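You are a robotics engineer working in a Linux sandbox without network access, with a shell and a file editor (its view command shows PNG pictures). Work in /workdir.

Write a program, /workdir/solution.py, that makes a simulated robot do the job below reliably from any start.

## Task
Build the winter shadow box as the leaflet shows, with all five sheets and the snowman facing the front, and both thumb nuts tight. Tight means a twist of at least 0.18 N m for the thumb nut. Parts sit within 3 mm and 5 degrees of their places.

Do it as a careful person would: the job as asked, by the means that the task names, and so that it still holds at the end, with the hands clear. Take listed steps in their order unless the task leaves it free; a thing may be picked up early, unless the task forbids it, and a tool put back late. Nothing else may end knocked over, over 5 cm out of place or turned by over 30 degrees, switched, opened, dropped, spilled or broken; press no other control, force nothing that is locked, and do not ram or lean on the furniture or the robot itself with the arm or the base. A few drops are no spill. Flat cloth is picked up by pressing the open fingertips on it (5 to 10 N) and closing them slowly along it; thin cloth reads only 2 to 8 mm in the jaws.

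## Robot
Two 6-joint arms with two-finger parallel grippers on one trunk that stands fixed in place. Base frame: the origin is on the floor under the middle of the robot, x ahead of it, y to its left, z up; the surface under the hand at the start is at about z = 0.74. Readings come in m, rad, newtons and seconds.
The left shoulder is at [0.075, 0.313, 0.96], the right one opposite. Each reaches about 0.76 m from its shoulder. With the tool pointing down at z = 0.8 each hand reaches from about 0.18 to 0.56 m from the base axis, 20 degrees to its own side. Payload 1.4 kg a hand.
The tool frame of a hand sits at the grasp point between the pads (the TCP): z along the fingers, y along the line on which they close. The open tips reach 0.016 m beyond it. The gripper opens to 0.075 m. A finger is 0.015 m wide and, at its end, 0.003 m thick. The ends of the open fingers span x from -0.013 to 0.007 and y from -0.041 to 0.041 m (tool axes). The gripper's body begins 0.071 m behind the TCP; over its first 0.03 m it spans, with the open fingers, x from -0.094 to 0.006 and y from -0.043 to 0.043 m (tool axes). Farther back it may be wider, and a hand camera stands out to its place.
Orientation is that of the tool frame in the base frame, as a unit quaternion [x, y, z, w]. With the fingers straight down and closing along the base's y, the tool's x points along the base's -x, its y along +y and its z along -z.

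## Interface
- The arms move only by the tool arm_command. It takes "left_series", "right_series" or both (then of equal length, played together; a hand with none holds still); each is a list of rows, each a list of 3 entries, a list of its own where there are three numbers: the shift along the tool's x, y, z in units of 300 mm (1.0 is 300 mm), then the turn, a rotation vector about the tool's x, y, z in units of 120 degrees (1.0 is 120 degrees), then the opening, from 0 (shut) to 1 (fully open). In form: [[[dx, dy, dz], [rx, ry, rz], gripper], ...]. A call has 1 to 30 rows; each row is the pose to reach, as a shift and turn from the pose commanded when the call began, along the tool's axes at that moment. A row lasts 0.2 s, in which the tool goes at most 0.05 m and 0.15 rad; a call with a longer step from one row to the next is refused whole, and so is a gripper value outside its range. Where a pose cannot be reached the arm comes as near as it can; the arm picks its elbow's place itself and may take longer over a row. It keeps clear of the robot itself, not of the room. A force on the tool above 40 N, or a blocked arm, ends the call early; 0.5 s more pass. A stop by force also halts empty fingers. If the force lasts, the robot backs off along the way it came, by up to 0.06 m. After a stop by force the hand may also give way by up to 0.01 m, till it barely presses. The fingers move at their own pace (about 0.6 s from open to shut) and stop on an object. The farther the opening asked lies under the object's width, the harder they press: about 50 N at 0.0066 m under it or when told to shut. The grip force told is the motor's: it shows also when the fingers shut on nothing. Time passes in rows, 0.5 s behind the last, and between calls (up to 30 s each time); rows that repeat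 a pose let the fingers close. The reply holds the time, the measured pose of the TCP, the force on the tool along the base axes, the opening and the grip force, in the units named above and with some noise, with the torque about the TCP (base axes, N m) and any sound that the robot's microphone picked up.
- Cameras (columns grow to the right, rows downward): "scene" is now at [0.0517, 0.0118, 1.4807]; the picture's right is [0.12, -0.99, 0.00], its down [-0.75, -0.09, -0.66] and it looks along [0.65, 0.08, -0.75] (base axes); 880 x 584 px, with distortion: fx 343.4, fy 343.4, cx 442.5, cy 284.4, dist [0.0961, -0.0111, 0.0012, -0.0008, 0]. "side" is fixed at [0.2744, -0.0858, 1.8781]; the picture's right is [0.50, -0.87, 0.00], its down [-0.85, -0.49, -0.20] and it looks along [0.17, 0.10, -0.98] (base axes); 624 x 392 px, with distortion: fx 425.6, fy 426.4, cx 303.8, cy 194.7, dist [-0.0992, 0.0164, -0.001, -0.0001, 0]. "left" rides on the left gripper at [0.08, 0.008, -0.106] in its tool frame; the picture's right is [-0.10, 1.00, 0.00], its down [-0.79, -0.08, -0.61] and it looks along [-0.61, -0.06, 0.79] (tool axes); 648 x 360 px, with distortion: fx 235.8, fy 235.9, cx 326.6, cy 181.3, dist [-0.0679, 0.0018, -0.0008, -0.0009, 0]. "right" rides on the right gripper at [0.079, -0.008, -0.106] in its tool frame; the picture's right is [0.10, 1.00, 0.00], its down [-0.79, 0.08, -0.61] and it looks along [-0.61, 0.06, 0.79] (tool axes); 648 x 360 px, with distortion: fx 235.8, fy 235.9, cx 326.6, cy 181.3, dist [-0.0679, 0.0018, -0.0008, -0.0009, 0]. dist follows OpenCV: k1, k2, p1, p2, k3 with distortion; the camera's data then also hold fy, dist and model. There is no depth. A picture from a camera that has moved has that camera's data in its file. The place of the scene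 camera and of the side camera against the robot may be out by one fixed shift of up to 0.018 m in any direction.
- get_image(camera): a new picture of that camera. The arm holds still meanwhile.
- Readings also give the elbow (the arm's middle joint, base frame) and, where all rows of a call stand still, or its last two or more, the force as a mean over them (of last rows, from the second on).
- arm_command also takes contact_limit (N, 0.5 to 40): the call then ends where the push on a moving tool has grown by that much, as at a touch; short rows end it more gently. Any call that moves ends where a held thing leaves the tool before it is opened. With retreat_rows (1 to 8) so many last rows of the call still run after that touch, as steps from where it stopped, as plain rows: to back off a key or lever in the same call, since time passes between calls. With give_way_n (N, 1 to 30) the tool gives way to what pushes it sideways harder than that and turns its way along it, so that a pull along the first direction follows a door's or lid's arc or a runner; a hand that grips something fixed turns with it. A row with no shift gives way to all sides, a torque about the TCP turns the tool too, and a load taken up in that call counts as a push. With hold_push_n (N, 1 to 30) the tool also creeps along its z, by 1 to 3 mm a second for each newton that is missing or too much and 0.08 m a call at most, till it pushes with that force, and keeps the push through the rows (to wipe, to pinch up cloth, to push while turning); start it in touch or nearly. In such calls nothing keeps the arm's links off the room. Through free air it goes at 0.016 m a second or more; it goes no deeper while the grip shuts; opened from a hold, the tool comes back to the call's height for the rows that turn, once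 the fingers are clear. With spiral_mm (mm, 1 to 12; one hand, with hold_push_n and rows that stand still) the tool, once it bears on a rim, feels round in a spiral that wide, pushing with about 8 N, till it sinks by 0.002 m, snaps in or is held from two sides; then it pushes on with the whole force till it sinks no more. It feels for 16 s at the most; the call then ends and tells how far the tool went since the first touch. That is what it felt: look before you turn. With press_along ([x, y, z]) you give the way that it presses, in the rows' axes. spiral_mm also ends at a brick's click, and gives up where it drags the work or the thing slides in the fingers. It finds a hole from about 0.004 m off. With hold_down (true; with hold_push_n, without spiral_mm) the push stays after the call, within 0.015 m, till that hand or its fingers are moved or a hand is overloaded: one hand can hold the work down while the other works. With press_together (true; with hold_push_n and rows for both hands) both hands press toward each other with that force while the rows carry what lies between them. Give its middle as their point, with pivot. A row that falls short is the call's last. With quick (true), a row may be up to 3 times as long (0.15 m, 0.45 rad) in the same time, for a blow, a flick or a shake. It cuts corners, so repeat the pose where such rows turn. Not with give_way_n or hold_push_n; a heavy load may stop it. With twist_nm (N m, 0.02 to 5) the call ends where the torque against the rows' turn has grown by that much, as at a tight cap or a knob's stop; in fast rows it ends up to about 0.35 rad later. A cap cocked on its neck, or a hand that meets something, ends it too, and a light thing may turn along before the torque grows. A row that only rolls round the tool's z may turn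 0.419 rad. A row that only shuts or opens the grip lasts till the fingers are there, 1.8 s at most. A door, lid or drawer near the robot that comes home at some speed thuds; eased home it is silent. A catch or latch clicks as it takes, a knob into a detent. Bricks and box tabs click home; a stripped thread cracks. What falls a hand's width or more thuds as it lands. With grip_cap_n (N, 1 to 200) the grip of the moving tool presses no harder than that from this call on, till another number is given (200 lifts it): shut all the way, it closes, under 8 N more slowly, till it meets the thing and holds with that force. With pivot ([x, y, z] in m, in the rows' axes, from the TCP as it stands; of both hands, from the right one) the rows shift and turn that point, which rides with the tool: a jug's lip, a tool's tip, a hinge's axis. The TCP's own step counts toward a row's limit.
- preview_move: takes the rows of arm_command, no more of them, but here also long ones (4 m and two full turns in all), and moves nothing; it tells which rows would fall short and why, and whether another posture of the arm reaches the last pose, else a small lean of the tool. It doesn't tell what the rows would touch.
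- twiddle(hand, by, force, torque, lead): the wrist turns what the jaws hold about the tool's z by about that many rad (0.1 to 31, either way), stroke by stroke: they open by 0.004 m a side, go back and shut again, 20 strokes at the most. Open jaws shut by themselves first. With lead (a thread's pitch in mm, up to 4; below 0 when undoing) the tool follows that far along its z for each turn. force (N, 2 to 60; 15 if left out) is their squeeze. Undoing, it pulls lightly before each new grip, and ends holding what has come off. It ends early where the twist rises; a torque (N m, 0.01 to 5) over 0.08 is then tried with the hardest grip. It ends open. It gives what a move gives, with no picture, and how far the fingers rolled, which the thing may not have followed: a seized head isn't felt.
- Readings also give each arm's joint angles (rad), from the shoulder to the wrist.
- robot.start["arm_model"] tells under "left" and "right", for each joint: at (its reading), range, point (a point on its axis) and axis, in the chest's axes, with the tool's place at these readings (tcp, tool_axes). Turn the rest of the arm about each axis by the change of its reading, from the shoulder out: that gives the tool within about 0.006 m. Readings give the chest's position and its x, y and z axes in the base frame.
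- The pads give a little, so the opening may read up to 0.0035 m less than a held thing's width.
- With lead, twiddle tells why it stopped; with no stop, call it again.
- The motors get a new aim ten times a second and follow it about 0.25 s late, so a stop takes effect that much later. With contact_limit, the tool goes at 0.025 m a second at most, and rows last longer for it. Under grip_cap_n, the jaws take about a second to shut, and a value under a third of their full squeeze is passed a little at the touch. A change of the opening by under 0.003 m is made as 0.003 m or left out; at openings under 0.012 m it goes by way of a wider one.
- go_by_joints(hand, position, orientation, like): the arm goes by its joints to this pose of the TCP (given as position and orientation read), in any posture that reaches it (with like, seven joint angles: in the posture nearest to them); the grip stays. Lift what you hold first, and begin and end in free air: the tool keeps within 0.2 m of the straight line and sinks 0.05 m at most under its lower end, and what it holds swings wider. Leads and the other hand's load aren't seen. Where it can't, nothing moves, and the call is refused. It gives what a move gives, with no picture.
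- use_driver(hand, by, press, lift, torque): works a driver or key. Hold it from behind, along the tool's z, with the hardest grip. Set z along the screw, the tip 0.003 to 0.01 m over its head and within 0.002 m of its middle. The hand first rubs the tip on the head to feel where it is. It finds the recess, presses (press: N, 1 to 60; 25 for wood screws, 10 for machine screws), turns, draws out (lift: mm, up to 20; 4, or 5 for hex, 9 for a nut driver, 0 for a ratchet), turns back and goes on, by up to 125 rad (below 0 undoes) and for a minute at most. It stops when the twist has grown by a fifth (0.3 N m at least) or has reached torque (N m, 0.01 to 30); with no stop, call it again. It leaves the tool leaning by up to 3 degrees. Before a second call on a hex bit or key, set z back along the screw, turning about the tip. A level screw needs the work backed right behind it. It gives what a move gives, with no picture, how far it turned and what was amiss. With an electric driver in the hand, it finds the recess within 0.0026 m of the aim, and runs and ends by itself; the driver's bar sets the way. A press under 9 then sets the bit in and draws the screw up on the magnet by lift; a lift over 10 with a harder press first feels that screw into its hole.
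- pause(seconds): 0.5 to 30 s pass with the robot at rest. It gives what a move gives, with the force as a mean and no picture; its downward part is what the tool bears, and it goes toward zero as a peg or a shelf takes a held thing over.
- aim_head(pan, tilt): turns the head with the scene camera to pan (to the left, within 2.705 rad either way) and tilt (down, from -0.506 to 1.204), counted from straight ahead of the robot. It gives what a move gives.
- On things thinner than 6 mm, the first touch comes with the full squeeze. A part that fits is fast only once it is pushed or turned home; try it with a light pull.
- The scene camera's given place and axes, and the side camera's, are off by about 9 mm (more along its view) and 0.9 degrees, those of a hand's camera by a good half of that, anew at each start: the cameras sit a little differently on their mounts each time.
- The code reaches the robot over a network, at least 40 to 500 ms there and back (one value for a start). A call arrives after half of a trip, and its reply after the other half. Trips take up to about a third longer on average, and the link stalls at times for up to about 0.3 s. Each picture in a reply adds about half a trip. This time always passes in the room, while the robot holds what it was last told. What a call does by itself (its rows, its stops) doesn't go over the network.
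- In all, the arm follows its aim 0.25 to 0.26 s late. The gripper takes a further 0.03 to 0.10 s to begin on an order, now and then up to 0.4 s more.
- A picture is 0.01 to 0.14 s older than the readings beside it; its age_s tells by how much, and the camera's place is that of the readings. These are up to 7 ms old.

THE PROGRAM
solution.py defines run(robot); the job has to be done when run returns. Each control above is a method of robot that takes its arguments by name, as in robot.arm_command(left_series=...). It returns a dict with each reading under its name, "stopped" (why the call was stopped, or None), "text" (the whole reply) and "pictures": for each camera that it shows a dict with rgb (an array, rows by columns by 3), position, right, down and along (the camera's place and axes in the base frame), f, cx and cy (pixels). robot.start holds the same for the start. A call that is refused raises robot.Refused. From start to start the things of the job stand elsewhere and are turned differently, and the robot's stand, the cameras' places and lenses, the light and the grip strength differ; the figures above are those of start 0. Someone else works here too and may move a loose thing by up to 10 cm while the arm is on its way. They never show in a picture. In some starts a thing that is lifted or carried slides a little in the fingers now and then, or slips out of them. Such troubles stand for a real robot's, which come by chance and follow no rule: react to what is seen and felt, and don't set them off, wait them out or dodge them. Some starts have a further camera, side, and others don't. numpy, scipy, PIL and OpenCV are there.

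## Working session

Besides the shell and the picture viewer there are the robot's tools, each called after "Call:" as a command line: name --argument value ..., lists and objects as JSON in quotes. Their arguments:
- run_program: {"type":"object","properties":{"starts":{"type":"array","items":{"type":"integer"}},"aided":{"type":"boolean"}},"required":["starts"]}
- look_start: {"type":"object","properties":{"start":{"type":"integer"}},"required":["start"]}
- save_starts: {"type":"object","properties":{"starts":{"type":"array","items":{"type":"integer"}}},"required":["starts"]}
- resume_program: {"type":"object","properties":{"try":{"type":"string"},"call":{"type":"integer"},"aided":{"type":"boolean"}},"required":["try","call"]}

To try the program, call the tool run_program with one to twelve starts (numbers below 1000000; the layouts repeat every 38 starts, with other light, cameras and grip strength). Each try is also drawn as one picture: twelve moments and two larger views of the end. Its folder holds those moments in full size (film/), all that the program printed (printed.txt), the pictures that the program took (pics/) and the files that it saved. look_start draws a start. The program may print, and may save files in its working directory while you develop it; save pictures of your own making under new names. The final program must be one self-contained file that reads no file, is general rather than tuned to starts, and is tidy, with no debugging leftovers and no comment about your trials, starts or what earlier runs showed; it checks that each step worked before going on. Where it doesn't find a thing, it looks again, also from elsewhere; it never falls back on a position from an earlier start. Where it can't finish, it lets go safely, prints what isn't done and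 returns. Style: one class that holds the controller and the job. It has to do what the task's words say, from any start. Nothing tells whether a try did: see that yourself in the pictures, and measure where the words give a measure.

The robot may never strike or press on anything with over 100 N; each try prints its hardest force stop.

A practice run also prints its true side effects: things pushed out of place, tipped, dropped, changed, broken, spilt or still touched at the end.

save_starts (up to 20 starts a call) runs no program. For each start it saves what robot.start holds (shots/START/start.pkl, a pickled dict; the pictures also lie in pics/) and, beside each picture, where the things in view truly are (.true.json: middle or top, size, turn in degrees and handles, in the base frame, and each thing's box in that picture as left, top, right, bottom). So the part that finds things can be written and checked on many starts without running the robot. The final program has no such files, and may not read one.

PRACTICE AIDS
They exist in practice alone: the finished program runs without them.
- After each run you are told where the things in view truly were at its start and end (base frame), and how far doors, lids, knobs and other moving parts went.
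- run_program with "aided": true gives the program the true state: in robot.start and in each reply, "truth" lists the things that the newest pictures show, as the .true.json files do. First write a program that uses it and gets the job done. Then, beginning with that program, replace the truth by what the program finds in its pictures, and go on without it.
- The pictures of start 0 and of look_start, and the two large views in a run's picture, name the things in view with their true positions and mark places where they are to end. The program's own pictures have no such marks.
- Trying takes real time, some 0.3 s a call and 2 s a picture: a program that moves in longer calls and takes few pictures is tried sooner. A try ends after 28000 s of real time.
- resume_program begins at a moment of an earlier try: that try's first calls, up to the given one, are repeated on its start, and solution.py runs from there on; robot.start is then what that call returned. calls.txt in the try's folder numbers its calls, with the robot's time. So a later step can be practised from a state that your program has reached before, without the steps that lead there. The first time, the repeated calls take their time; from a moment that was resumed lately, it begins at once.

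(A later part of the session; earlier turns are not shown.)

View /workdir/runs/028_start0/film.png

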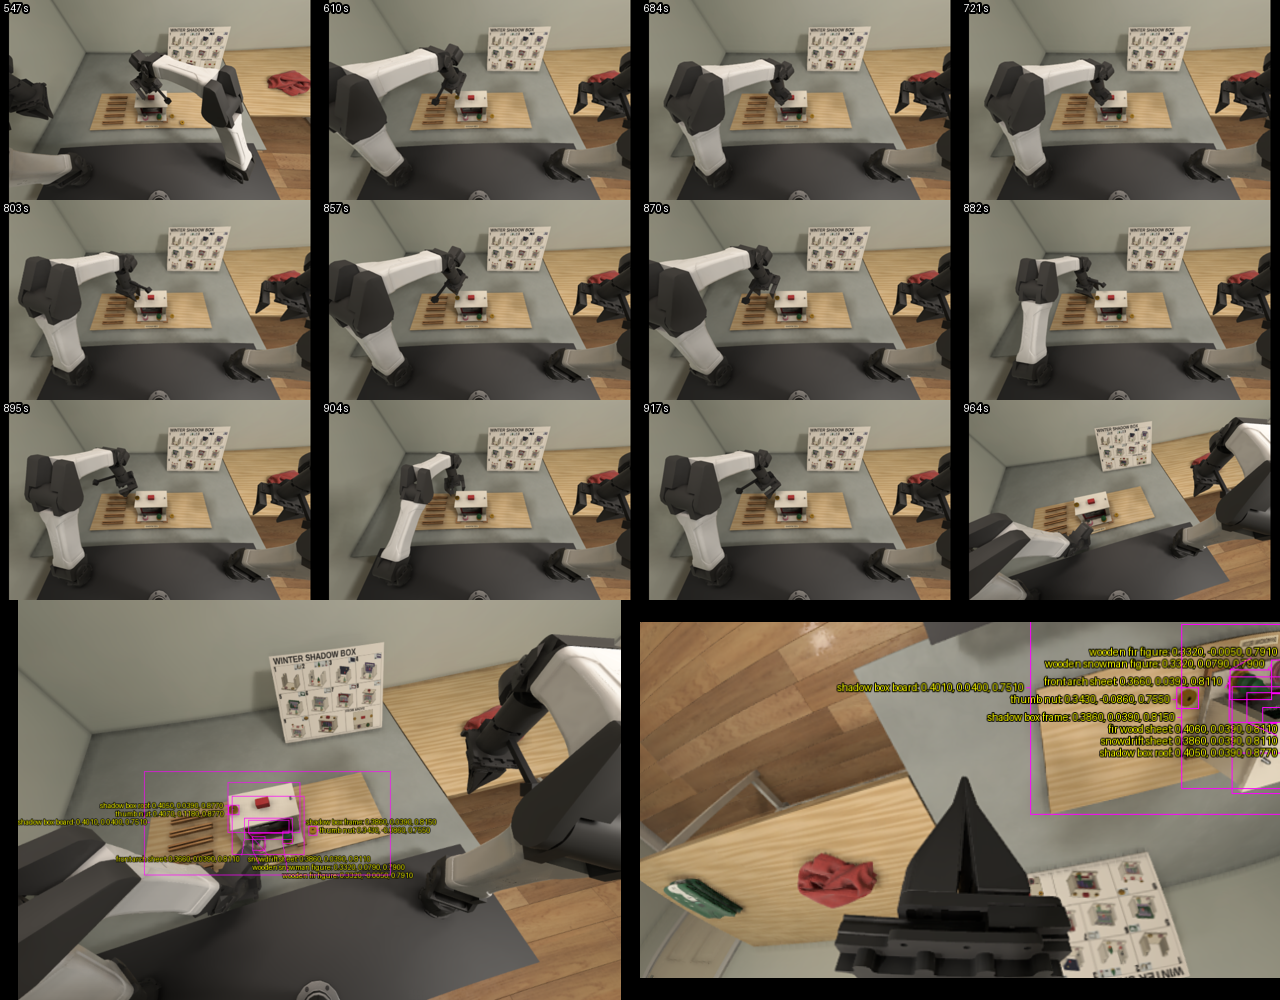

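```bash
cd /workdir && sed -i 's/b.state\[:48\]=np.r_\[ARM_MEAN,ARM_MEAN\]/b.state[:48]=0/' t43.py && python3 t43.py
```

```text
0.15 50 0 reserve 0.28 body 0.031 gap 0.101
0.15 50 8 reserve 0.34 body 0.013 gap 0.101
0.15 50 15 reserve 0.22 body -0.003 gap 0.101
0.15 50 22 reserve 0.10 body -0.013 gap 0.101
0.15 70 0 reserve 0.34 body 0.054 gap 0.094
0.15 70 8 reserve 0.30 body 0.040 gap 0.094
0.15 70 15 reserve 0.18 body 0.026 gap 0.094
0.15 70 22 reserve 0.06 body 0.013 gap 0.094
0.15 90 0 reserve 0.38 body 0.053 gap 0.112
0.15 90 8 reserve 0.24 body 0.039 gap 0.112
0.15 90 15 reserve 0.12 body 0.025 gap 0.112
0.15 90 22 reserve 0.01 body 0.012 gap 0.112
0.15 -70 0 reserve -0.06 body 0.045 gap 0.099
0.17 50 0 reserve 0.38 body 0.031 gap 0.141
0.17 50 8 reserve 0.33 body 0.013 gap 0.141
0.17 50 15 reserve 0.20 body -0.003 gap 0.141
0.17 50 22 reserve 0.08 body -0.013 gap 0.141
0.17 70 0 reserve 0.42 body 0.054 gap 0.134
0.17 70 8 reserve 0.28 body 0.040 gap 0.134
0.17 70 15 reserve 0.15 body 0.026 gap 0.134
0.17 70 22 reserve 0.03 body 0.013 gap 0.134
0.17 90 0 reserve 0.36 body 0.053 gap 0.152
0.17 90 8 reserve 0.22 body 0.039 gap 0.152
0.17 90 15 reserve 0.10 body 0.025 gap 0.152
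0.17 90 22 reserve -0.02 body 0.012 gap 0.152
0.17 -70 0 reserve -0.02 body 0.045 gap 0.139
0.17 -70 8 reserve -0.08 body 0.027 gap 0.139
0.19 50 0 reserve 0.45 body 0.031 gap 0.181
0.19 50 8 reserve 0.32 body 0.013 gap 0.181
0.19 50 15 reserve 0.20 body -0.003 gap 0.181
0.19 50 22 reserve 0.07 body -0.013 gap 0.181
0.19 70 0 reserve 0.41 body 0.054 gap 0.174
0.19 70 8 reserve 0.27 body 0.040 gap 0.174
0.19 70 15 reserve 0.14 body 0.026 gap 0.174
0.19 70 22 reserve 0.02 body 0.013 gap 0.174
0.19 90 0 reserve 0.35 body 0.053 gap 0.192
0.19 90 8 reserve 0.21 body 0.039 gap 0.192
0.19 90 15 reserve 0.08 body 0.025 gap 0.192
0.19 90 22 reserve -0.04 body 0.012 gap 0.192
0.19 -70 0 reserve 0.03 body 0.045 gap 0.179
0.19 -70 8 reserve -0.03 body 0.027 gap 0.179
0.19 -70 15 reserve -0.08 body 0.013 gap 0.179
```

```bash
cd /workdir && cp -r src /tmp/src_bak2 && cat ed.py && cat > /tmp/e1.py <<'E'
import sys; sys.path.insert(0,'/workdir')
from ed import sub
sub('e_control.py','''jaw=self.opening(hand), eye=''','''jaw=self.opening(hand), sure=True, eye=''')
sub('e_control.py','''        self.face_known = False
        self.back''','''        self.face_known = self.roof_known = False
        self.back''')
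sub('e_control.py','''            for hand in series:
                self.regain(hand)
        for hand in SIDE:''','''        for hand in series:
            if not (complete and self.arms[hand].sure):
                self.regain(hand)
        for hand in SIDE:''')
sub('e_control.py','''        here = self.read_tool(hand)
        self.note(self.robot.go_by_joints(hand=hand, position=list(here[:3, 3]), like=self.reading[hand + "_joint angles"],
                                          orientation=list(Rotation.from_matrix(here[:3, :3]).as_quat())))
        self.arms[hand].sent, self.arms[hand].strain = here, np.zeros(6)
''','''        arm, here = self.arms[hand], self.read_tool(hand)
        arm.sent, arm.strain, arm.sure = here, np.zeros(6), True
        try:
            self.note(self.robot.go_by_joints(
                hand=hand, position=list(here[:3, 3]), orientation=list(Rotation.from_matrix(here[:3, :3]).as_quat()),
                like=self.reading[hand + "_joint angles"]))
        except self.robot.Refused:
            arm.sure = False
''')
sub('e_control.py','''"""After a call that ended early or steered itself, makes''','''"""After a call that ended early, makes''')
sub('f_look.py','''self.things["roof"].pose if "roof" in self.done else None)''','''self.things["roof"].pose if self.roof_known else None)''')
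sub('f_look.py','''            if fit.count < 120:
                return False
            if fit.match > 0.74:''','''            if fit.count < 90:
                return False
            if fit.match > (0.68 if self.roof_known else 0.74):''')
sub('h_plan.py','''            if self.drive({hand: path[1:] + path[-1:]}):
                return
''','''            if self.drive({hand: path[1:] + path[-1:]}):
                return
            aside = self.solve(hand, shifted(self.tool(hand), 0.01, 0.02 * SIDE[hand], 0.02))
            if self.clearance(hand, aside, self.opening(hand), self.surroundings(hand), self.load(hand)) > 0.007:
                self.drive({hand: [aside] * 2})
''')
sub('g_find.py','''    def ground(self, points, radius=0.0):
        """The height of what lies under each point; not a number where a step is too near to stand on."""
        x, y = apply(inv(self.box), points)[..., :2].T
        height = np.zeros(np.shape(x))
        for _, low, high in (BOARD_SOLIDS[0], FRAME_SOLIDS[0]):
''','''    def ground(self, points, radius, on_roof):
        """The height of what lies under each point; not a number where a step is too near to stand on."""
        x, y = apply(inv(self.box), points)[..., :2].T
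        height = np.full(np.shape(x), np.nan if on_roof else 0.0)
        for _, low, high in (ROOF_PLACE,) if on_roof else (BOARD_SOLIDS[0], FRAME_SOLIDS[0]):
''')
sub('g_find.py','''        for pixel in peaks(maps[key], 0.004 * view.focus[0] / (view.pose[2, 3] - self.table), 0.08, 60):
            spot = at_height(view, pixel, self.table + BOARD_TOP + middle[2])
''','''        pixels = peaks(maps[key], 0.004 * view.focus[0] / (view.pose[2, 3] - self.table), 0.08, 60)
        for pixel, on_roof in itertools.product(pixels, {False, "roof" in self.done}):
            spot = at_height(view, pixel, self.table + (ROOF_TOP if on_roof else BOARD_TOP) + middle[2])
''')
sub('g_find.py','''poses[:, :3, 2] * part.waist, 0.008)''','''poses[:, :3, 2] * part.waist, 0.008, on_roof)''')
sub('g_find.py','''fit.pose, fit.match, fit.match * hit.colour''','''fit.pose, fit.match, fit.match * hit.colour * (fit.count > 12)''')
sub('g_find.py','''                good &= np.linalg.norm(np.maximum(np.maximum(low - local, local - high), 0), axis=1) > 0.006
''','''                gap = np.linalg.norm(np.maximum(np.maximum(low - local, local - high), 0), axis=1)
                good &= (gap > 0.006) | (points[:, 2] > apply(frame, [low, high])[:, 2].max() - 0.002)
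''')
sub('g_find.py','''            for frame, low, high in near(points, solids, 0.02) if solids else ():''','''            for frame, low, high in solids:''')
sub('g_find.py','''    def inspect(self, name, yaw=None, elevation=55 * DEG, reach=0.17):
        """Looks at a thing from close by with the nearer hand. Tells whether it was where it should be."""
        point''','''    def close_view(self, name, yaw=None, elevation=55 * DEG, reach=0.17):
        """A picture of a thing from close by, taken with the nearer hand."""
        point''')
sub('g_find.py','''        self.sight_box(view)
        found = self.refit(name, view)
''','''        self.sight_box(view)
        return view

    def inspect(self, name, *viewpoint):
        """Looks at a thing from close by. Tells whether it was where it should be."""
        view = self.close_view(name, *viewpoint)
        found = self.refit(name, view)
''')
sub('b_model.py','''BODY = [''','''ROOF_PLACE = solid((-36, -92, 123), (76, 92, 131))
BODY = [''')
sub('b_model.py','''THREAD_TOP, THREAD_PITCH = 136.5 * MM, 1 * MM
''','''THREAD_TOP, THREAD_PITCH = 136.5 * MM, 1 * MM
PERCH = THREAD_TOP - ROOF_TOP
''')
sub('i_handle.py','''            views = [self.look_at(OTHER[plan.hand], self.where(name)[:3, 3], SIDE[plan.hand] * 70 * DEG, 20 * DEG,
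                                  0.17, (name,))]
            views[0].anchored = self.sight_box(views[0])
            views[0].covered[:] = 0
''','''            with contextlib.suppress(Blocked):
                views = [self.look_at(OTHER[plan.hand], self.where(name)[:3, 3], SIDE[plan.hand] * 70 * DEG, 20 * DEG,
                                      0.17, (name,))]
                views[0].anchored = self.sight_box(views[0])
                views[0].covered[:] = 0
''')
sub('a_head.py','import functools','import contextlib\nimport functools')
sub('e_control.py','''class Moved(Trouble):''','''class Blocked(Trouble):
    """A hand cannot get to where it is wanted."""


class Moved(Trouble):''')
sub('e_control.py','raise Trouble(f"the {hand} hand does not reach','raise Blocked(f"the {hand} hand does not reach')
sub('h_plan.py','raise Trouble(f"the {hand} hand finds no','raise Blocked(f"the {hand} hand finds no')
sub('h_plan.py','raise Trouble(f"the {hand} hand cannot look','raise Blocked(f"the {hand} hand cannot look')
sub('j_job.py','''s * 0.13, 0.0045), ry(-20 * DEG)''','''s * 0.18, 0.0045), ry(-5 * DEG)''')
sub('j_job.py','''        self.done = [name for name in self.done if name != "roof"]
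        return any(self.inspect("roof", yaw * DEG, 45 * DEG, 0.26) for yaw in (0, 25, -25)) and self.sits("roof")
''','''        self.roof_known = False
        self.roof_known = any(self.inspect("roof", yaw * DEG, 45 * DEG, 0.26) and self.sits("roof") for yaw in (0, 25))
        return self.roof_known
''')
s=open('/workdir/src/j_job.py').read()
a=s.index('    def fit_nut'); b=s.index('    def over_stud')
s=s[:a]+'''    def on_stud(self, name):
        return np.linalg.norm(self.things[name].pose[:3, 3] - SEATS[name][0][:3, 3]) < 0.011

    def height_on_stud(self, name):
        """Looks from the side how far over the roof a nut sits on its stud; it is endless if the nut is not there."""
        for yaw in (None, 0.0):
            view, seat = self.close_view(name, yaw, 30 * DEG), self.box @ SEATS[name][0]
            fit = max((fit_pose([view], NUT.outline, shifted(seat, dz=up), [0.0007, 0.0007, 0.004, 0.02, 0.02, 1e-4],
                                self.solids(name), reaches=(5, 4, 3, 2, 2)) for up in (0, PERCH)),
                      key=lambda fit: fit.match)
            offset = fit.pose[:3, 3] - seat[:3, 3]
            print("DBG on stud", round(fit.match, 2), fit.count, offset*1000, self.dbg_error(name, fit.pose))
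            if fit.match > 0.65 and np.linalg.norm(offset[:2]) < 0.004:
                return offset[2]
        return math.inf

    def fit_nut(self, name):
        """Sets a nut over its stud, where it sinks as far as the thread, and screws it down."""
        if not self.on_stud(name):
            self.examine(name)
        if not self.on_stud(name):
            plan = self.bring(name, SEATS[name], 0.028)
            self.insert(name, plan, 0.013, 1.0, PERCH + 0.002)
            self.let_go(plan.hand, plan.release)
        self.put(name, self.box @ shifted(SEATS[name][0], dz=PERCH))
        if self.height_on_stud(name) == math.inf:
            self.find(name)
            return False
        self.screw_down(name)
        self.roof_sits()
        return self.height_on_stud(name) < PERCH / 2

'''+s[b:]
s=s.replace('THREAD_TOP - ROOF_TOP','PERCH')
s=s.replace('''    def sits(self, name, lift=0.0):
        """Whether a part's noted pose is that of its seat, or so much above it."""''','''    def sits(self, name):
        """Whether a part's noted pose is that of its seat."""''').replace(' - [0, 0, lift])',')')
open('/workdir/src/j_job.py','w').write(s)
E
python3 /tmp/e1.py && cat > t44.py <<'E'
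from lib import *
for k in (13,14,20):
    b,v=from_pic('028_start0',k); b.roof_known=True; b.sight_box(v); t=time.time()
    print(b.find_in(v,'first nut'), b.things['first nut'].pose[:3,3]*1000, b.find_in(v,'second nut'), b.things['second nut'].pose[:3,3]*1000,time.time()-t)
E
python3 t44.py
```

```text
def sub(f,a,b):
    f='/workdir/src/'+f if '/' not in f else f
    s=open(f).read(); assert s.count(a)==1,(f,s.count(a),a); open(f,'w').write(s.replace(a,b))
DBG sight scene 0.07 0.84 573 [ 2.2 10.  16.   2.5 -7.1  9.4]
DBG find first nut scene [(0.48, 0.71, False), (0.44, 0.56, False)]
DBG find second nut scene [(0.86, 0.97, False), (0.48, 0.71, False)]
False [ 24.2  76.4 163.9] True [ -42.7 -126.8    9. ] 0.42371129989624023
DBG sight scene 0.07 0.86 706 [ 4.1 10.2 15.8  3.3 -1.9  9.5]
DBG find first nut scene [(0.94, 1.0, False), (0.84, 0.85, False)]
DBG find second nut scene [(0.85, 0.97, False), (0.94, 0.0, False)]
True [ 19.8  78.8 131. ] True [ -42.7 -126.6    9. ] 0.5465421676635742
DBG sight scene 0.07 0.88 717 [ 4.  10.2 15.7  3.  -2.6  9.3]
DBG find first nut scene [(0.94, 1.0, False), (0.85, 0.9, False)]
DBG find second nut scene [(0.85, 0.97, False), (0.85, 0.9, False)]
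True [ 98.3 112.9   9.1] True [ -42.8 -126.8    9. ] 0.5611159801483154
```

```bash
cd /workdir && python3 - <<'E'
from ed import sub
sub('g_find.py','''            hit.pose, hit.match, hit.merit = fit.pose, fit.match, fit.match * hit.colour * (fit.count > 12)
''','''            shown = fit.count / len(part.outline(apply(inv(fit.pose), view.pose[:3, 3])))
            hit.pose, hit.match, hit.merit = fit.pose, fit.match, fit.match * hit.colour * min(1.0, 2 * shown)
            hit.shown = shown  # DBG
''')
sub('g_find.py','round(h.match,2), lies(h.pose))','round(h.match,2), round(h.shown,2), lies(h.pose))')
E
python3 t44.py; cat t23.py | head -40; ls t2[0-9].py; grep -l find_in t*.py
```

```text
DBG sight scene 0.07 0.84 573 [ 2.2 10.  16.   2.5 -7.1  9.4]
DBG find first nut scene [(0.44, 0.56, 0.74, False), (0.48, 0.71, 0.28, False)]
DBG find second nut scene [(0.86, 0.97, 1.0, False), (0.48, 0.71, 0.28, False)]
False [ 24.2  76.4 163.9] True [ -42.7 -126.8    9. ] 0.39095091819763184
DBG sight scene 0.07 0.86 706 [ 4.1 10.2 15.8  3.3 -1.9  9.5]
DBG find first nut scene [(0.84, 0.85, 1.0, False), (0.94, 1.0, 0.23, False)]
DBG find second nut scene [(0.85, 0.97, 1.0, False), (0.94, 0.0, 0.0, False)]
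True [ 19.8  78.8 131. ] True [ -42.7 -126.6    9. ] 0.5068676471710205
DBG sight scene 0.07 0.88 717 [ 4.  10.2 15.7  3.  -2.6  9.3]
DBG find first nut scene [(0.85, 0.9, 1.0, False), (0.94, 1.0, 0.21, False)]
DBG find second nut scene [(0.85, 0.97, 1.0, False), (0.94, 0.0, 0.0, False)]
True [ 19.8  78.7 131. ] True [ -42.8 -126.8    9. ] 0.4703235626220703
from t18 import *
import sys
ShadowBoxBuilder=load_class(open('/workdir/dev.py').read().split('def run(')[0])
from lib import *
def world(i):
    b=ShadowBoxBuilder(SimpleNamespace(start=start(i))); B=box_of(i); b.state[48:]=*B[:2,3],0; b.back=B[0,3]+.154; T=alltruth(i); b.face_known=True
    for n,r in zip(SLOTS,(1,4,0,3,2)): b.put(n,B@pose((RAILS_X[r],RAILS_Y,BOARD_TOP)))
    for n,t in [('snowman',T['wooden snowman figure']),('fir',T['wooden fir figure']),('roof',T['shadow box roof'])]+list(zip(NUTS,T['nuts'].values())):
        R=rz((t['yaw']-90)*DEG)
        if t['tilt']>45:
            R=rz(pickle.load(open('lying.pkl','rb'))[i,n])@ry(t['tilt']*DEG)
        b.put(n,pose(np.array(t['centre'])-R[:,2]*t['size'][2]/2,R))
    return b
def show(n,p,b): return f" {n[:3]}:{p.hand[0]}{p.cost:.1f}"+('' if p.final else ('L' if lies(p.goal) else 'a'))
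def sim(i):
    b=world(i); out=[f'{i}:']
    def fetch(name,mk):
        p=mk()
        if p is None: raise Trouble('no plan '+name)
        out.append(show(name,p,b)); return p
    def aside(name,p):
        g=p.goal if lies(p.goal) else pose((*p.goal[:2,3],BOARD_TOP),rz(heading(p.goal))); b.put(name,b.box@g)
    b.fetch=fetch; b.set_aside=aside; b.examine=lambda n:None; t0=time.time()
    try:
        b.clear_the_way(); out.append(' |'); shift=WORK_X-b.box[0,3]
        for h,T in b.wall_grips().items():
            r=min(b.reserve(h,shifted(T,dx=dx,dz=dz)) for dx,dz in((0,0),(shift,0),(shift-.01,.11)))
            if r<0.03: out.append(f' pull {h} {r:.2f}')
        still={n:b.where(n) for n in FIGURES if b.where(n)[1,3]-b.box[1,3]<-.36}
        b.state[48]=WORK_X
        for n,T in still.items(): b.put(n,T)
        for n in SEATS:
            p=b.bring(n,SEATS[n],.03 if n in FIGURES else .118 if n in SLOTS else .028 if n in NUTS else .04); b.put(n,b.box@p.goal)
            if n in NUTS: out.append('(%s)'%','.join('%d'%(np.subtract(*b.stroke_range(n,h))/DEG) for h in SIDE))
        for B in (b.box,box_of(i)):
            for h,T in b.edge_pushes(B).items():
                r=min(b.reserve(h,shifted(T,dx=-.01,dz=dz)) for dz in (0,.03,.11)); c=b.clearance(h,b.solve(h,shifted(T,dx=-.01)),0,BODY)
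                if r<.05 or c<.01: out.append(f' push {h} {r:.2f} {c:.3f}')
    except Trouble as e: out.append(' !!'+str(e))
    print(''.join(out),f'{time.time()-t0:.0f}s',flush=True)
t20.py
t21.py
t22.py
t23.py
t24.py
t25.py
t26.py
t27.py
t28.py
t29.py
t44.py
```

```bash
cd /workdir && cat > b2.py <<'E'
def body(b):
    b.done=list(SEATS)[:8]; b.roof_known=False
    for a in b.arms.values(): a.sure=True
    print(b.roof_sits())
    def build():
        for n in NUTS: b.complete(n); b.mark(n)
    b.build=build; b.pack=lambda:{k:v for k,v in vars(b).items() if k not in('robot','build','pack')}
    b.work()
E
python3 mk.py b2.py 018_start0 305
```

```text
(no output)
```

Call:
resume_program --try "018_start0" --call 305 --aided true

```text
start 0: the program ran to its end; ended at 729 s after 94 calls; force stops 0; side effects: none; picture: runs/029_start0/film.png
truly, at the start (base frame, m): night sky sheet middle [0.532, 0.273, 0.799], turned -90.0 degrees; village sheet middle [0.667, 0.273, 0.799], turned -90.0 degrees; fir wood sheet middle [0.487, 0.273, 0.799], turned -90.0 degrees; snowdrift sheet middle [0.622, 0.273, 0.799], turned -90.0 degrees; front arch sheet middle [0.577, 0.273, 0.799], turned -90.0 degrees; shadow box roof middle [0.635, -0.19, 0.764], turned -90.0 degrees; wooden snowman figure middle [0.534, -0.317, 0.778], turned -35.0 degrees; wooden fir figure middle [0.481, -0.225, 0.779], turned 16.0 degrees; thumb nut middle [0.517, -0.089, 0.755], turned -142.0 degrees; thumb nut middle [0.473, -0.147, 0.755], turned -92.0 degrees
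truly, at the end (base frame, m): night sky sheet middle [0.63, 0.037, 0.811], turned -90.0 degrees; village sheet middle [0.609, 0.037, 0.811], turned -90.0 degrees; fir wood sheet middle [0.59, 0.037, 0.811], turned -90.0 degrees; snowdrift sheet middle [0.569, 0.037, 0.811], turned -90.0 degrees; front arch sheet middle [0.55, 0.037, 0.811], turned -90.0 degrees; shadow box roof middle [0.589, 0.037, 0.877], turned -90.0 degrees; wooden snowman figure middle [0.515, 0.076, 0.79], turned -89.0 degrees; wooden fir figure middle [0.515, -0.008, 0.791], turned 88.0 degrees; thumb nut middle [0.526, -0.089, 0.755], turned -142.0 degrees; thumb nut middle [0.574, 0.115, 0.883], turned -103.0 degrees
f.fit_figure if name in FIGURES else self.fit_sheet if name in SLOTS
       ~~~~~~~~~~~~~~~~~~~~~~~~~~~~~~~~~~~~~~~~~~~~~~~~~~~~~~~~~~~~~~~~~~~~~~~~
            else self.fit_nut if name in NUTS else self.fit_roof)(name):
            ~~~~~~~~~~~~~~~~~~~~~~~~~~~~~~~~~~~~~~~~~~~~~~~~~~~~~^^^^^^
  File "solution.py", line 1893, in fit_nut
    self.find(name)
    ~~~~~~~~~^^^^^^
  File "solution.py", line 1185, in find
    raise Trouble(f"the {missing[0]} is nowhere to be seen")
<run_path>.Trouble: the first nut is nowhere to be seen
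DBG haul 4 [[0.4, -0.1, -1.6], [-0.7, -0.6, -0.9]] [[2.8, 0.1, -0.5], [3.3, -0.3, -0.5]]
DBG haul 8 [[-1.5, -0.3, -2.3], [-1.4, 0.2, -1.7]] [[3.3, -0.0, -0.5], [2.9, -0.4, -0.5]]
DBG haul 12 [[-8.2, 1.0, -3.6], [-8.6, 1.8, -2.9]] [[4.4, -0.2, -0.5], [4.1, -0.3, -0.5]]
DBG haul 16 [[6.2, -0.7, -4.1], [7.2, 0.7, -3.5]] [[2.8, -0.2, -0.5], [2.9, 0.2, -0.5]]
DBG haul 16 [[5.2, -1.1, -3.9], [5.8, 0.8, -3.8]] [[4.1, -0.3, -0.5], [4.4, 0.3, -0.5]]
DBG haul 16 [[-6.2, 0.5, -4.5], [-7.5, -1.2, -4.3]] [[5.1, -0.4, -0.5], [5.5, 0.4, -0.5]]
push board back failed: the left hand cannot look at [0.6 0.  0.8]
Traceback (most recent call last):
  File "solution.py", line 1992, in attempt
    step(*arguments)
    ~~~~^^^^^^^^^^^^
  File "solution.py", line 1816, in push_board_back
    self.find_board_again(self.home_of_box)
    ~~~~~~~~~~~~~~~~~~~~~^^^^^^^^^^^^^^^^^^
  File "solution.py", line 1750, in find_board_again
    self.sight_box(self.look_at(hand, apply(self.box, (0, 0, 0.06)), -s * yaw * DEG, 60 * DEG, 0.27), True)
                   ~~~~~~~~~~~~^^^^^^^^^^^^^^^^^^^^^^^^^^^^^^^^^^^^^^^^^^^^^^^^^^^^^^^^^^^^^^^^^^^^^
  File "solution.py", line 1428, in look_at
    raise Blocked(f"the {hand} hand cannot look at {point.round(3)}")
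<run_path>.Blocked: the left hand cannot look at [0.6 0.  0.8]
[395 p15] DBG sight right 0.0 0.83 300 [ 4.1 -0.7 -0.4  0.3 -1.1 11.8]
DBG refit snowman 0.91 154 [-0.6  0.4  0.8] TRUE [-1.2 -0.9 -0.9] yaw -179 vs -179.4 tilt 0 vs 0
DBG face 0.16 359 0 0.35
DBG face turn -0.5 TRUE [-1.6 -0.9 -0.5] yaw -179 vs -179.9 tilt 0 vs 0
DBG sits snowman [ 0.6 -0.   0. ] 0.1 TRUE [-1.6 -0.9 -0.5] yaw -179 vs -179.9 tilt 0 vs 0
[398 p16] DBG sight right 0.0 0.9 155 [ 0.9 -0.5  0.3 -0.3 -8.3 -9.6]
DBG refit fir 0.7 124 [-0.1 -0.4 -0.2] TRUE [-1.3 -0.2 -1.6] yaw -2 vs 80.3 tilt 0 vs 0
DBG sits fir [2.1 0.1 0. ] 0.0 TRUE [-3.2 -0.2  0. ] yaw -2 vs 80.3 tilt 0 vs 0
Not done: first nut, second nut

=== end call 399 clock 728.7 cpu 8
```

```bash
cd /workdir && cut -c1-200 runs/029_start0/printed.txt | head -48
```

```text
[308 p0] DBG sight right 0.0 0.96 114 [ 1.3  0.9 -0.7  3.4 -3.9  7.4]
DBG refit roof 0.95 134 [-0.1 -0.7  0.8] TRUE [ 0.  -0.5 -1.4] yaw -180 vs -0.3 tilt 0 vs 0
DBG sits roof [-0.6 -0.5  0. ] 0.0 TRUE [-0.4 -0.5 -1. ] yaw -180 vs -0.3 tilt 0 vs 0
True
[311 p1] DBG sight right 0.0 0.98 51 [ 0.6  0.3 -0.9  0.1 -0.   1.1]
DBG refit first nut 0.97 61 [ 1.9  1.  -1. ] TRUE [-2.5  0.   0.5] yaw 178 vs -0.3 tilt 0 vs 0
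DBG plan first nut 0.64 left 0.044 [ 20.   78.3 131. ] yaw -60 pitch 15 yaw -20 pitch 15
[316 p2] DBG refit first nut 0.95 61 [-2.8 -2.  -1.1] TRUE [0.9 2.3 0.6] yaw 178 vs -0.3 tilt 0 vs 0
[323 p3] DBG refit first nut 0.97 61 [ 1.5  0.  -1. ] TRUE [-0.3  1.5  0.5] yaw 178 vs -0.3 tilt 0 vs 0
DBG at grasp [ 0.3 -1.  -1.7  4.3  4.1  0.5]
DBG gripped 0.0249 [-1.5 -0.2 -1.4 -0.8 -3.5  0.8]
[328 p4] DBG sight left 0.0 0.79 408 [ 0.6  1.7  0.3  2.2 -2.8  5.2]
[330 p5] DBG sight right 0.0 0.61 254 [-0.2  3.  -1.8  1.4  5.6 14.7]
DBG sight right 0.03 0.74 329 [-0.7  1.5 -0.9 -3.9 -6.7  5.1]
DBG held first nut 0.65 108 [-1.4 -0.7  0.2 -8.7 16.7  1.8] TRUE [-2.3  0.  -0.7] yaw -141 vs 40.4 tilt 0 vs 1
DBG hover [-0.4 -0.5 11.7  2.1  1.9 -5.5]
DBG lowered [0.1 1.9 0.9 0.8 2.7 3.6]
[339 p6] DBG sight left 0.0 0.82 358 [ 0.8 -0.1  1.  -0.  -2.   3.9]
DBG on stud 0.25 65 [-0.  -0.1  5.3] TRUE [-13.    2.7   0.2] yaw 167 vs 0.0 tilt 90 vs 0
[342 p7] DBG sight left 0.0 0.82 295 [ 0.9 -0.6  1.4 -3.4 -2.6  6.3]
DBG on stud 0.22 65 [0.  0.1 1.7] TRUE [-13.    2.6   3.8] yaw 167 vs 0.0 tilt 90 vs 0
[343 p8] DBG sight scene 0.07 0.87 456 [ 2.4  9.2 16.6  4.  -5.1  8.2]
DBG find first nut scene []
[346 p9] DBG sight scene 0.07 0.9 678 [ 4.5  9.3 15.9  3.5 -1.9  7.6]
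DBG find first nut scene [(0.75, 0.7, 1.0, False), (0.85, 0.79, 0.39, False)]
[348 p10] DBG sight right 0.0 0.9 239 [-0.3 -0.4  0.3  0.1 -1.4 -3.4]
DBG find first nut right [(0.74, 0.8, 0.78, False), (0.68, 0.61, 0.9, False)]
[351 p11] DBG sight right 0.0 0.9 167 [-1.5 -1.3  1.4  5.3  0.5  3.9]
DBG find first nut right []
[354 p12] DBG sight right 0.0 0.9 399 [ 0.3 -0.5  0.1 -0.1 -3.6  1.8]
DBG find first nut right []
[357 p13] DBG sight left 0.0 0.8 254 [ 0.3  0.5 -0.5  2.1 -6.5  4.2]
DBG find first nut left []
[360 p14] DBG sight left 0.0 0.83 348 [ 1.3 -0.4 -0.1 -4.4 -4.   0.8]
DBG find first nut left []
build failed: the first nut is nowhere to be seen
Traceback (most recent call last):
  File "solution.py", line 1992, in attempt
    step(*arguments)
    ~~~~^^^^^^^^^^^^
  File "solution.py", line 2081, in build
    for n in NUTS: b.complete(n); b.mark(n)
                   ~~~~~~~~~~^^^
  File "solution.py", line 1973, in complete
    if (self.fit_figure if name in FIGURES else self.fit_sheet if name in SLOTS
       ~~~~~~~~~~~~~~~~~~~~~~~~~~~~~~~~~~~~~~~~~~~~~~~~~~~~~~~~~~~~~~~~~~~~~~~~
```

View /workdir/runs/029_start0/film.png

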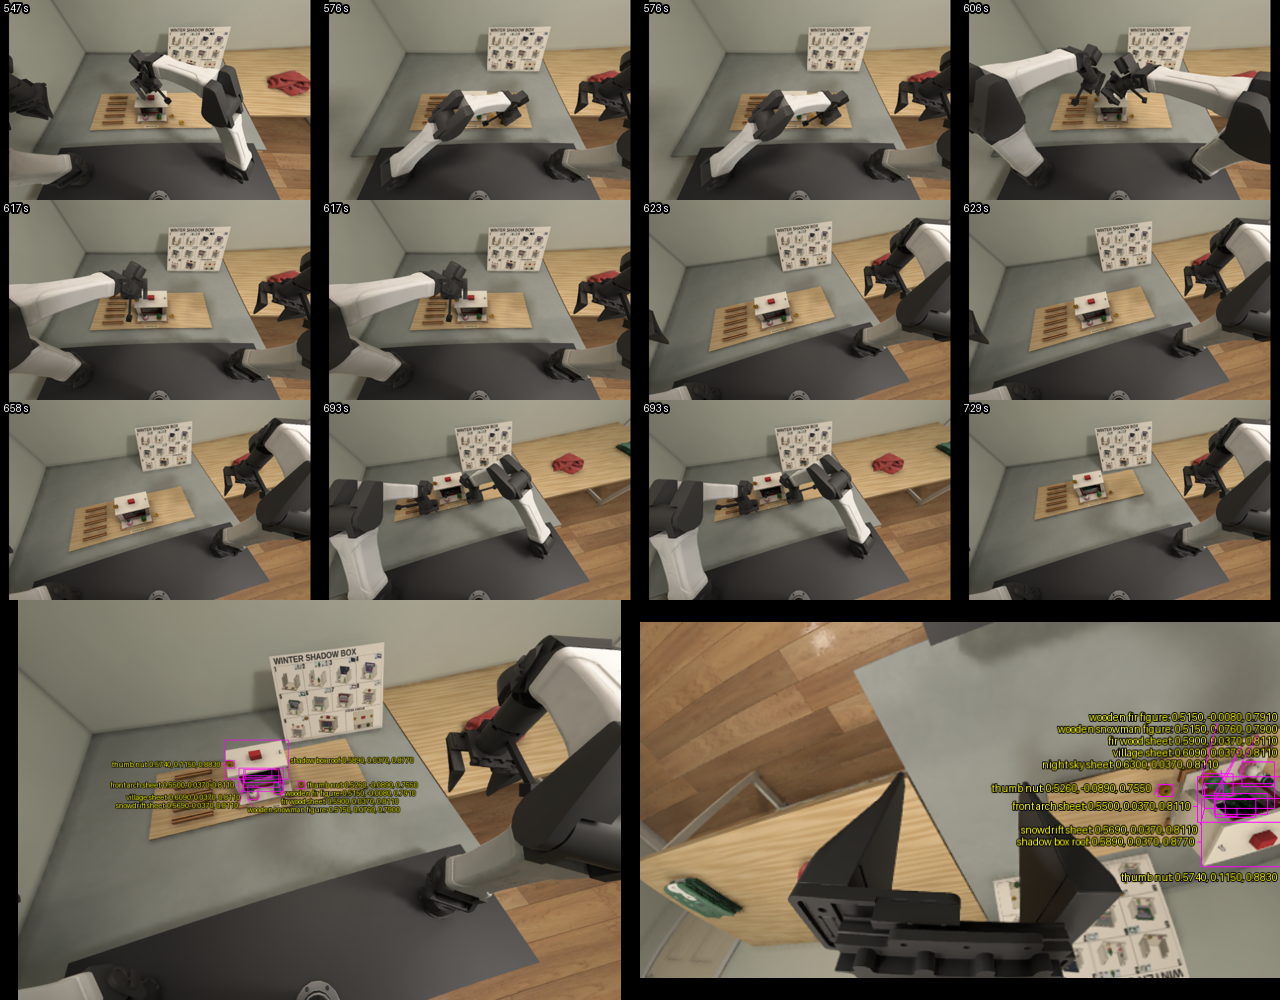

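```bash
cd /workdir && cat > t45.py <<'E'
from lib import *
import sys
ims=[]
for run,k in eval(sys.argv[1]):
    b,v=from_pic(run,k); b.roof_known=True; S=5; 
    b.sight_box(v)
    im=cv2.resize(v.rgb,None,fx=S,fy=S,interpolation=cv2.INTER_CUBIC)
    n=NUTS[0]; T=b.where(n); st=b.box@pose((*STUDS[NUTS.index(n)],0))
    print(b.dbg_error(n))
    draw(v,apply(T,NUT.outline(apply(inv(T),v.pose[:3,3]))[:,:3]),S,(255,0,0),im); draw(v,apply(st,STUD.outline(apply(inv(st),v.pose[:3,3]))[:,:3]),S,(0,0,255),im)
    R=b.where('roof'); draw(v,visible(v,moved(R,ROOF.outline(0)),b.solids())[0],S,(0,160,0),im)
    u=((project(v,apply(st,[[0,0,.145]]))[0])*S).astype(int); im=cv2.copyMakeBorder(im,300,300,400,400,0); ims.append(im[u[1]:u[1]+600,u[0]:u[0]+800])
save('a',grid(ims,2))
E
python3 t45.py "[('029_start0',4),('029_start0',5),('028_start0',4),('028_start0',5)]"
```

```text
DBG sight left 0.0 0.79 408 [ 0.6  1.7  0.3  2.2 -2.8  5.2]
TRUE [-0.9 -0.6 -0.1] yaw -141 vs 40.3 tilt 0 vs 0
DBG sight right 0.0 0.61 254 [-0.2  3.  -1.8  1.4  5.6 14.7]
DBG sight right 0.03 0.74 329 [-0.7  1.5 -0.9 -3.9 -6.7  5.1]
TRUE [-1.2 -1.  -0.5] yaw -141 vs 40.4 tilt 0 vs 0
DBG sight left 0.0 0.73 409 [ 1.5  2.5  0.5  5.2 -6.5  3.8]
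TRUE [-0.7 -1.3 -0.1] yaw -141 vs 40.1 tilt 0 vs 0
DBG sight right 0.0 0.65 253 [-1.   0.9 -1.5  4.7  6.1 13.2]
DBG sight right 0.03 0.73 328 [-1.2  0.8 -1.1 -2.1 -4.8  3.9]
TRUE [-1.4 -0.7 -0.3] yaw -141 vs 40.2 tilt 0 vs 0
```

View /workdir/v/a.png

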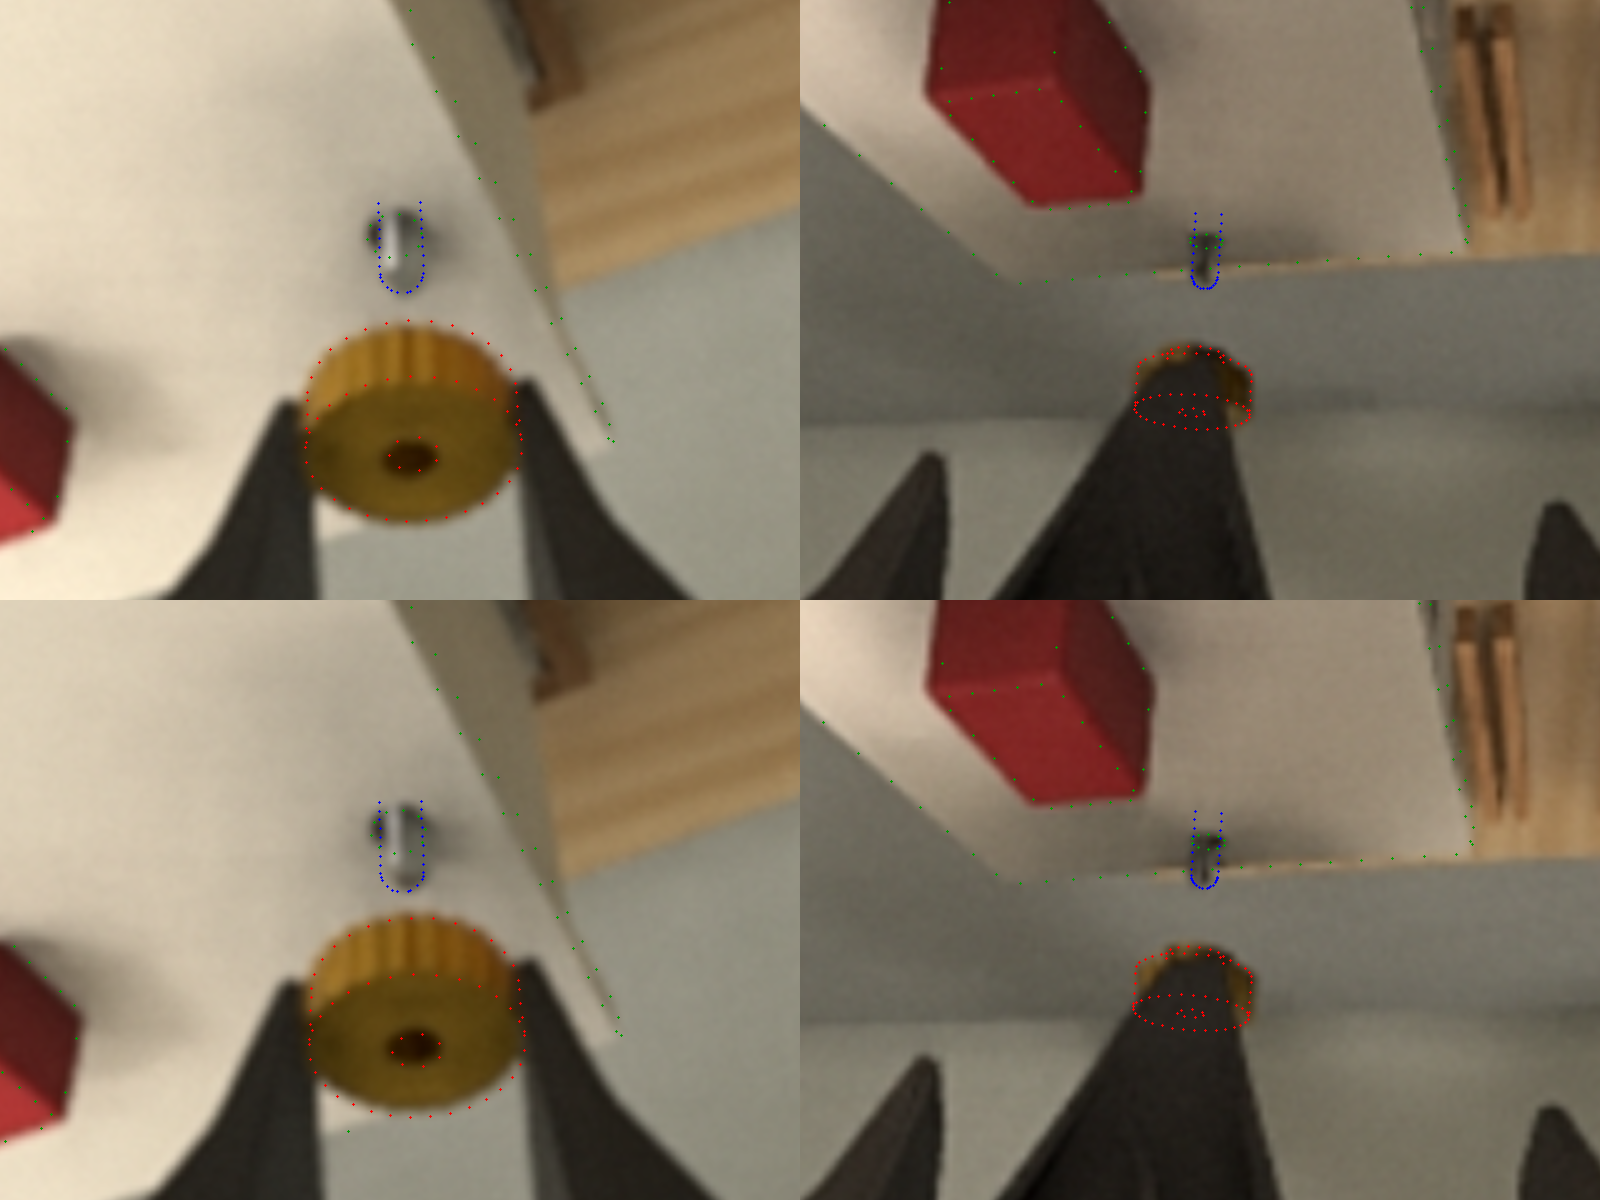

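```bash
cd /workdir && python3 st.py 029_start0 328 && cat > b3.py <<'E'
def body(b):
    name='first nut'; plan=b.arms['left'].plan; hand='left'; b.roof_known=True
    print(b.grip(hand,0.0))
    goal=plan.goal
    def look(tag):
        v=b.snap(hand); b.sight_box(v); v.pose=b.tool(hand)@b.eye(hand)
        old=b.things[name]; b.refit_held(name,v); 
        print(tag,'nut',(inv(b.box@goal)@b.where(name))[:3,3]*1000,'kin',(inv(b.box@goal)@b.tool(hand)@old.pose)[:3,3]*1000,b.reading[hand+'_ft_force'])
        b.things[name]=old
    look('start')
    for dx,dy in ((5,0),(-5,0),(0,4.5),(3.5,0),(-3,0),(0,-3),(2.5,0),(0,0)):
        plan.goal=shifted(goal,dx*MM,dy*MM)
        b.straight(hand,b.tool_over(name,plan,0.02),0.005)
        b.straight(hand,b.tool_over(name,plan,0.013),0.005)
        b.settle(hand,b.tool_over(name,plan,0.013),b.things[name].pose[:3,3])
        print('OFFSET',dx,dy,'hover',(inv(b.box@goal)@b.where(name))[:3,3]*1000)
        h=b.lower(name,plan,0.005,1.0); look('low1')
        if h<0.0015:
            b.lower(name,plan,0.0,1.0); look('low2')
            b.lower(name,plan,0.0,4.0); look('low3')
            break
E
python3 mk.py b3.py 029_start0 328
```

```text
saved 328 4
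```

Call:
resume_program --try "029_start0" --call 328 --aided true

```text
start 0: the program ran to its end; ended at 658 s after 53 calls; force stops 0; side effects: scene nut is still touched; picture: runs/030_start0/film.png
truly, at the start (base frame, m): night sky sheet middle [0.532, 0.273, 0.799], turned -90.0 degrees; village sheet middle [0.667, 0.273, 0.799], turned -90.0 degrees; fir wood sheet middle [0.487, 0.273, 0.799], turned -90.0 degrees; snowdrift sheet middle [0.622, 0.273, 0.799], turned -90.0 degrees; front arch sheet middle [0.577, 0.273, 0.799], turned -90.0 degrees; shadow box roof middle [0.635, -0.19, 0.764], turned -90.0 degrees; wooden snowman figure middle [0.534, -0.317, 0.778], turned -35.0 degrees; wooden fir figure middle [0.481, -0.225, 0.779], turned 16.0 degrees; thumb nut middle [0.517, -0.089, 0.755], turned -142.0 degrees; thumb nut middle [0.473, -0.147, 0.755], turned -92.0 degrees
truly, at the end (base frame, m): fir wood sheet middle [0.406, 0.04, 0.811], turned -90.0 degrees; snowdrift sheet middle [0.386, 0.04, 0.811], turned -90.0 degrees; front arch sheet middle [0.366, 0.04, 0.811], turned -90.0 degrees; shadow box roof middle [0.405, 0.039, 0.877], turned -90.0 degrees; wooden snowman figure middle [0.332, 0.079, 0.79], turned -90.0 degrees; wooden fir figure middle [0.332, -0.004, 0.791], turned 88.0 degrees; thumb nut middle [0.343, -0.086, 0.755], turned -142.0 degrees; thumb nut middle [0.407, 0.118, 0.883], turned -57.0 degrees; shadow box frame middle [0.386, 0.04, 0.815], turned -90.0 degrees; shadow box board middle [0.401, 0.04, 0.751], turned -90.0 degrees
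 11.9]
DBG lowered [ 0.4 -0.2  9.1  0.4 -0.5 -0.5]
[343 p3] DBG sight left 0.0 0.84 358 [ 0.3  0.2 -0.6  0.3 -0.8  1.7]
DBG held first nut 0.97 37 [-0.5 -0.   0.5  1.1 13.6 -0.3] TRUE [-0.8 -0.6  0.6] yaw -146 vs 40.0 tilt 0 vs 1
low1 nut [3.4 2.9 8.9] kin [3.2 3.2 9.2] [0.8, 0.9, 9.0]
OFFSET 3.5 0 hover [ 2.6 -2.  13.2]
DBG lowered [ 0.1 -0.1  9.1  0.6 -0.8 -1.1]
[347 p4] DBG sight left 0.0 0.76 376 [ 0.3 -0.3 -0.4 -1.1 -0.8  2.1]
DBG held first nut 1.0 36 [-0.3  0.   0.3  2.  17.8 -0.5] TRUE [-0.8 -0.3  0.5] yaw -146 vs 39.9 tilt 0 vs 1
low1 nut [ 2.8 -2.4  9. ] kin [ 2.8 -2.3  9.2] [0.3, 0.9, 8.4]
OFFSET -3 0 hover [-2.8  2.1 15.6]
DBG lowered [-0.1 -0.9  9.9  0.7  1.7  0.6]
[354 p5] DBG sight left 0.0 0.78 380 [ 0.8  0.3  0.2  0.6 -3.3  0.3]
DBG held first nut 1.0 36 [-0.3  0.1  0.3  1.3 17.3 -0.3] TRUE [-0.6 -0.5 -0.2] yaw -146 vs 40.0 tilt 0 vs 1
low1 nut [-2.5  1.   9.7] kin [-2.6  1.1  9.9] [1.7, -0.5, 9.2]
OFFSET 0 -3 hover [-2.  -2.8 12.2]
DBG lowered [ 0.7 -0.7  9.6  0.6 -2.5  0.6]
[360 p6] DBG sight left 0.0 0.75 395 [ 0.3  0.4 -0.1 -1.1 -1.   0.3]
DBG held first nut 1.0 36 [-0.3  0.   0.3 -0.8 19.3  0.3] TRUE [-1.2 -0.9  0.1] yaw -146 vs 40.0 tilt 0 vs 1
low1 nut [-1.3 -3.2  9.4] kin [-1.4 -3.1  9.6] [1.3, 0.2, 8.6]
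OFFSET 2.5 0 hover [ 1.9 -1.5 13.1]
DBG lowered [ 0.  -1.1  9.6 -1.9  1.9 -0.7]
[368 p7] DBG sight left 0.0 0.77 381 [-0.2 -0.9 -0.1 -3.7  0.1  0.3]
DBG held first nut 1.0 36 [-0.3  0.1  0.3  1.6 15.4 -0.4] TRUE [-0.6 -0.6  0. ] yaw -146 vs 40.0 tilt 0 vs 1
low1 nut [ 2.2 -2.8  9.5] kin [ 2.1 -2.7  9.6] [1.0, -1.6, 9.8]
OFFSET 0 0 hover [-0.3 -0.1 12.7]
DBG lowered [ 0.9 -0.3  5.5 -4.1 -0.8  1.9]
[377 p8] DBG sight left 0.0 0.79 363 [-0.5  0.7 -0.1  2.3 -0.1 -0.6]
DBG held first nut 0.97 36 [-0.2  0.2  0.1  1.7 26.3 -0.3] TRUE [-0.2 -0.6 -0.1] yaw -146 vs 40.1 tilt 0 vs 1
low1 nut [ 1.  -0.4  5.6] kin [ 1.  -0.6  5.6] [1.0, 1.3, 5.9]
DBG lowered [ 0.9 -0.8  5.2 -5.  -1.3  2. ]
[379 p9] DBG sight left 0.0 0.75 361 [-0.2  0.3 -0.3  2.1 -0.7 -1. ]
DBG held first nut 0.94 36 [ 0.   0.1 -0.3 -0.8 35.1  0.4] TRUE [ 0.  -0.5 -0.1] yaw -146 vs 40.1 tilt 0 vs 2
low2 nut [ 0.8 -0.3  5.6] kin [ 0.9 -0.9  5.3] [1.7, 0.7, 9.5]
DBG lowered [ 0.9 -0.8  4.7 -4.3 -1.7  2. ]
[381 p10] DBG sight left 0.0 0.82 363 [-0.3  0.  -1.   0.6  0.6 -1. ]
DBG held first nut 1.0 36 [-0.   0.2 -0.2 -0.6 34.5  0.4] TRUE [-0.  -0.5  0.4] yaw -147 vs 40.1 tilt 0 vs 2
low3 nut [ 0.8 -0.4  5.1] kin [ 0.9 -0.9  4.8] [0.8, 0.7, 11.6]

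=== end call 381 clock 657.9 cpu 2
```

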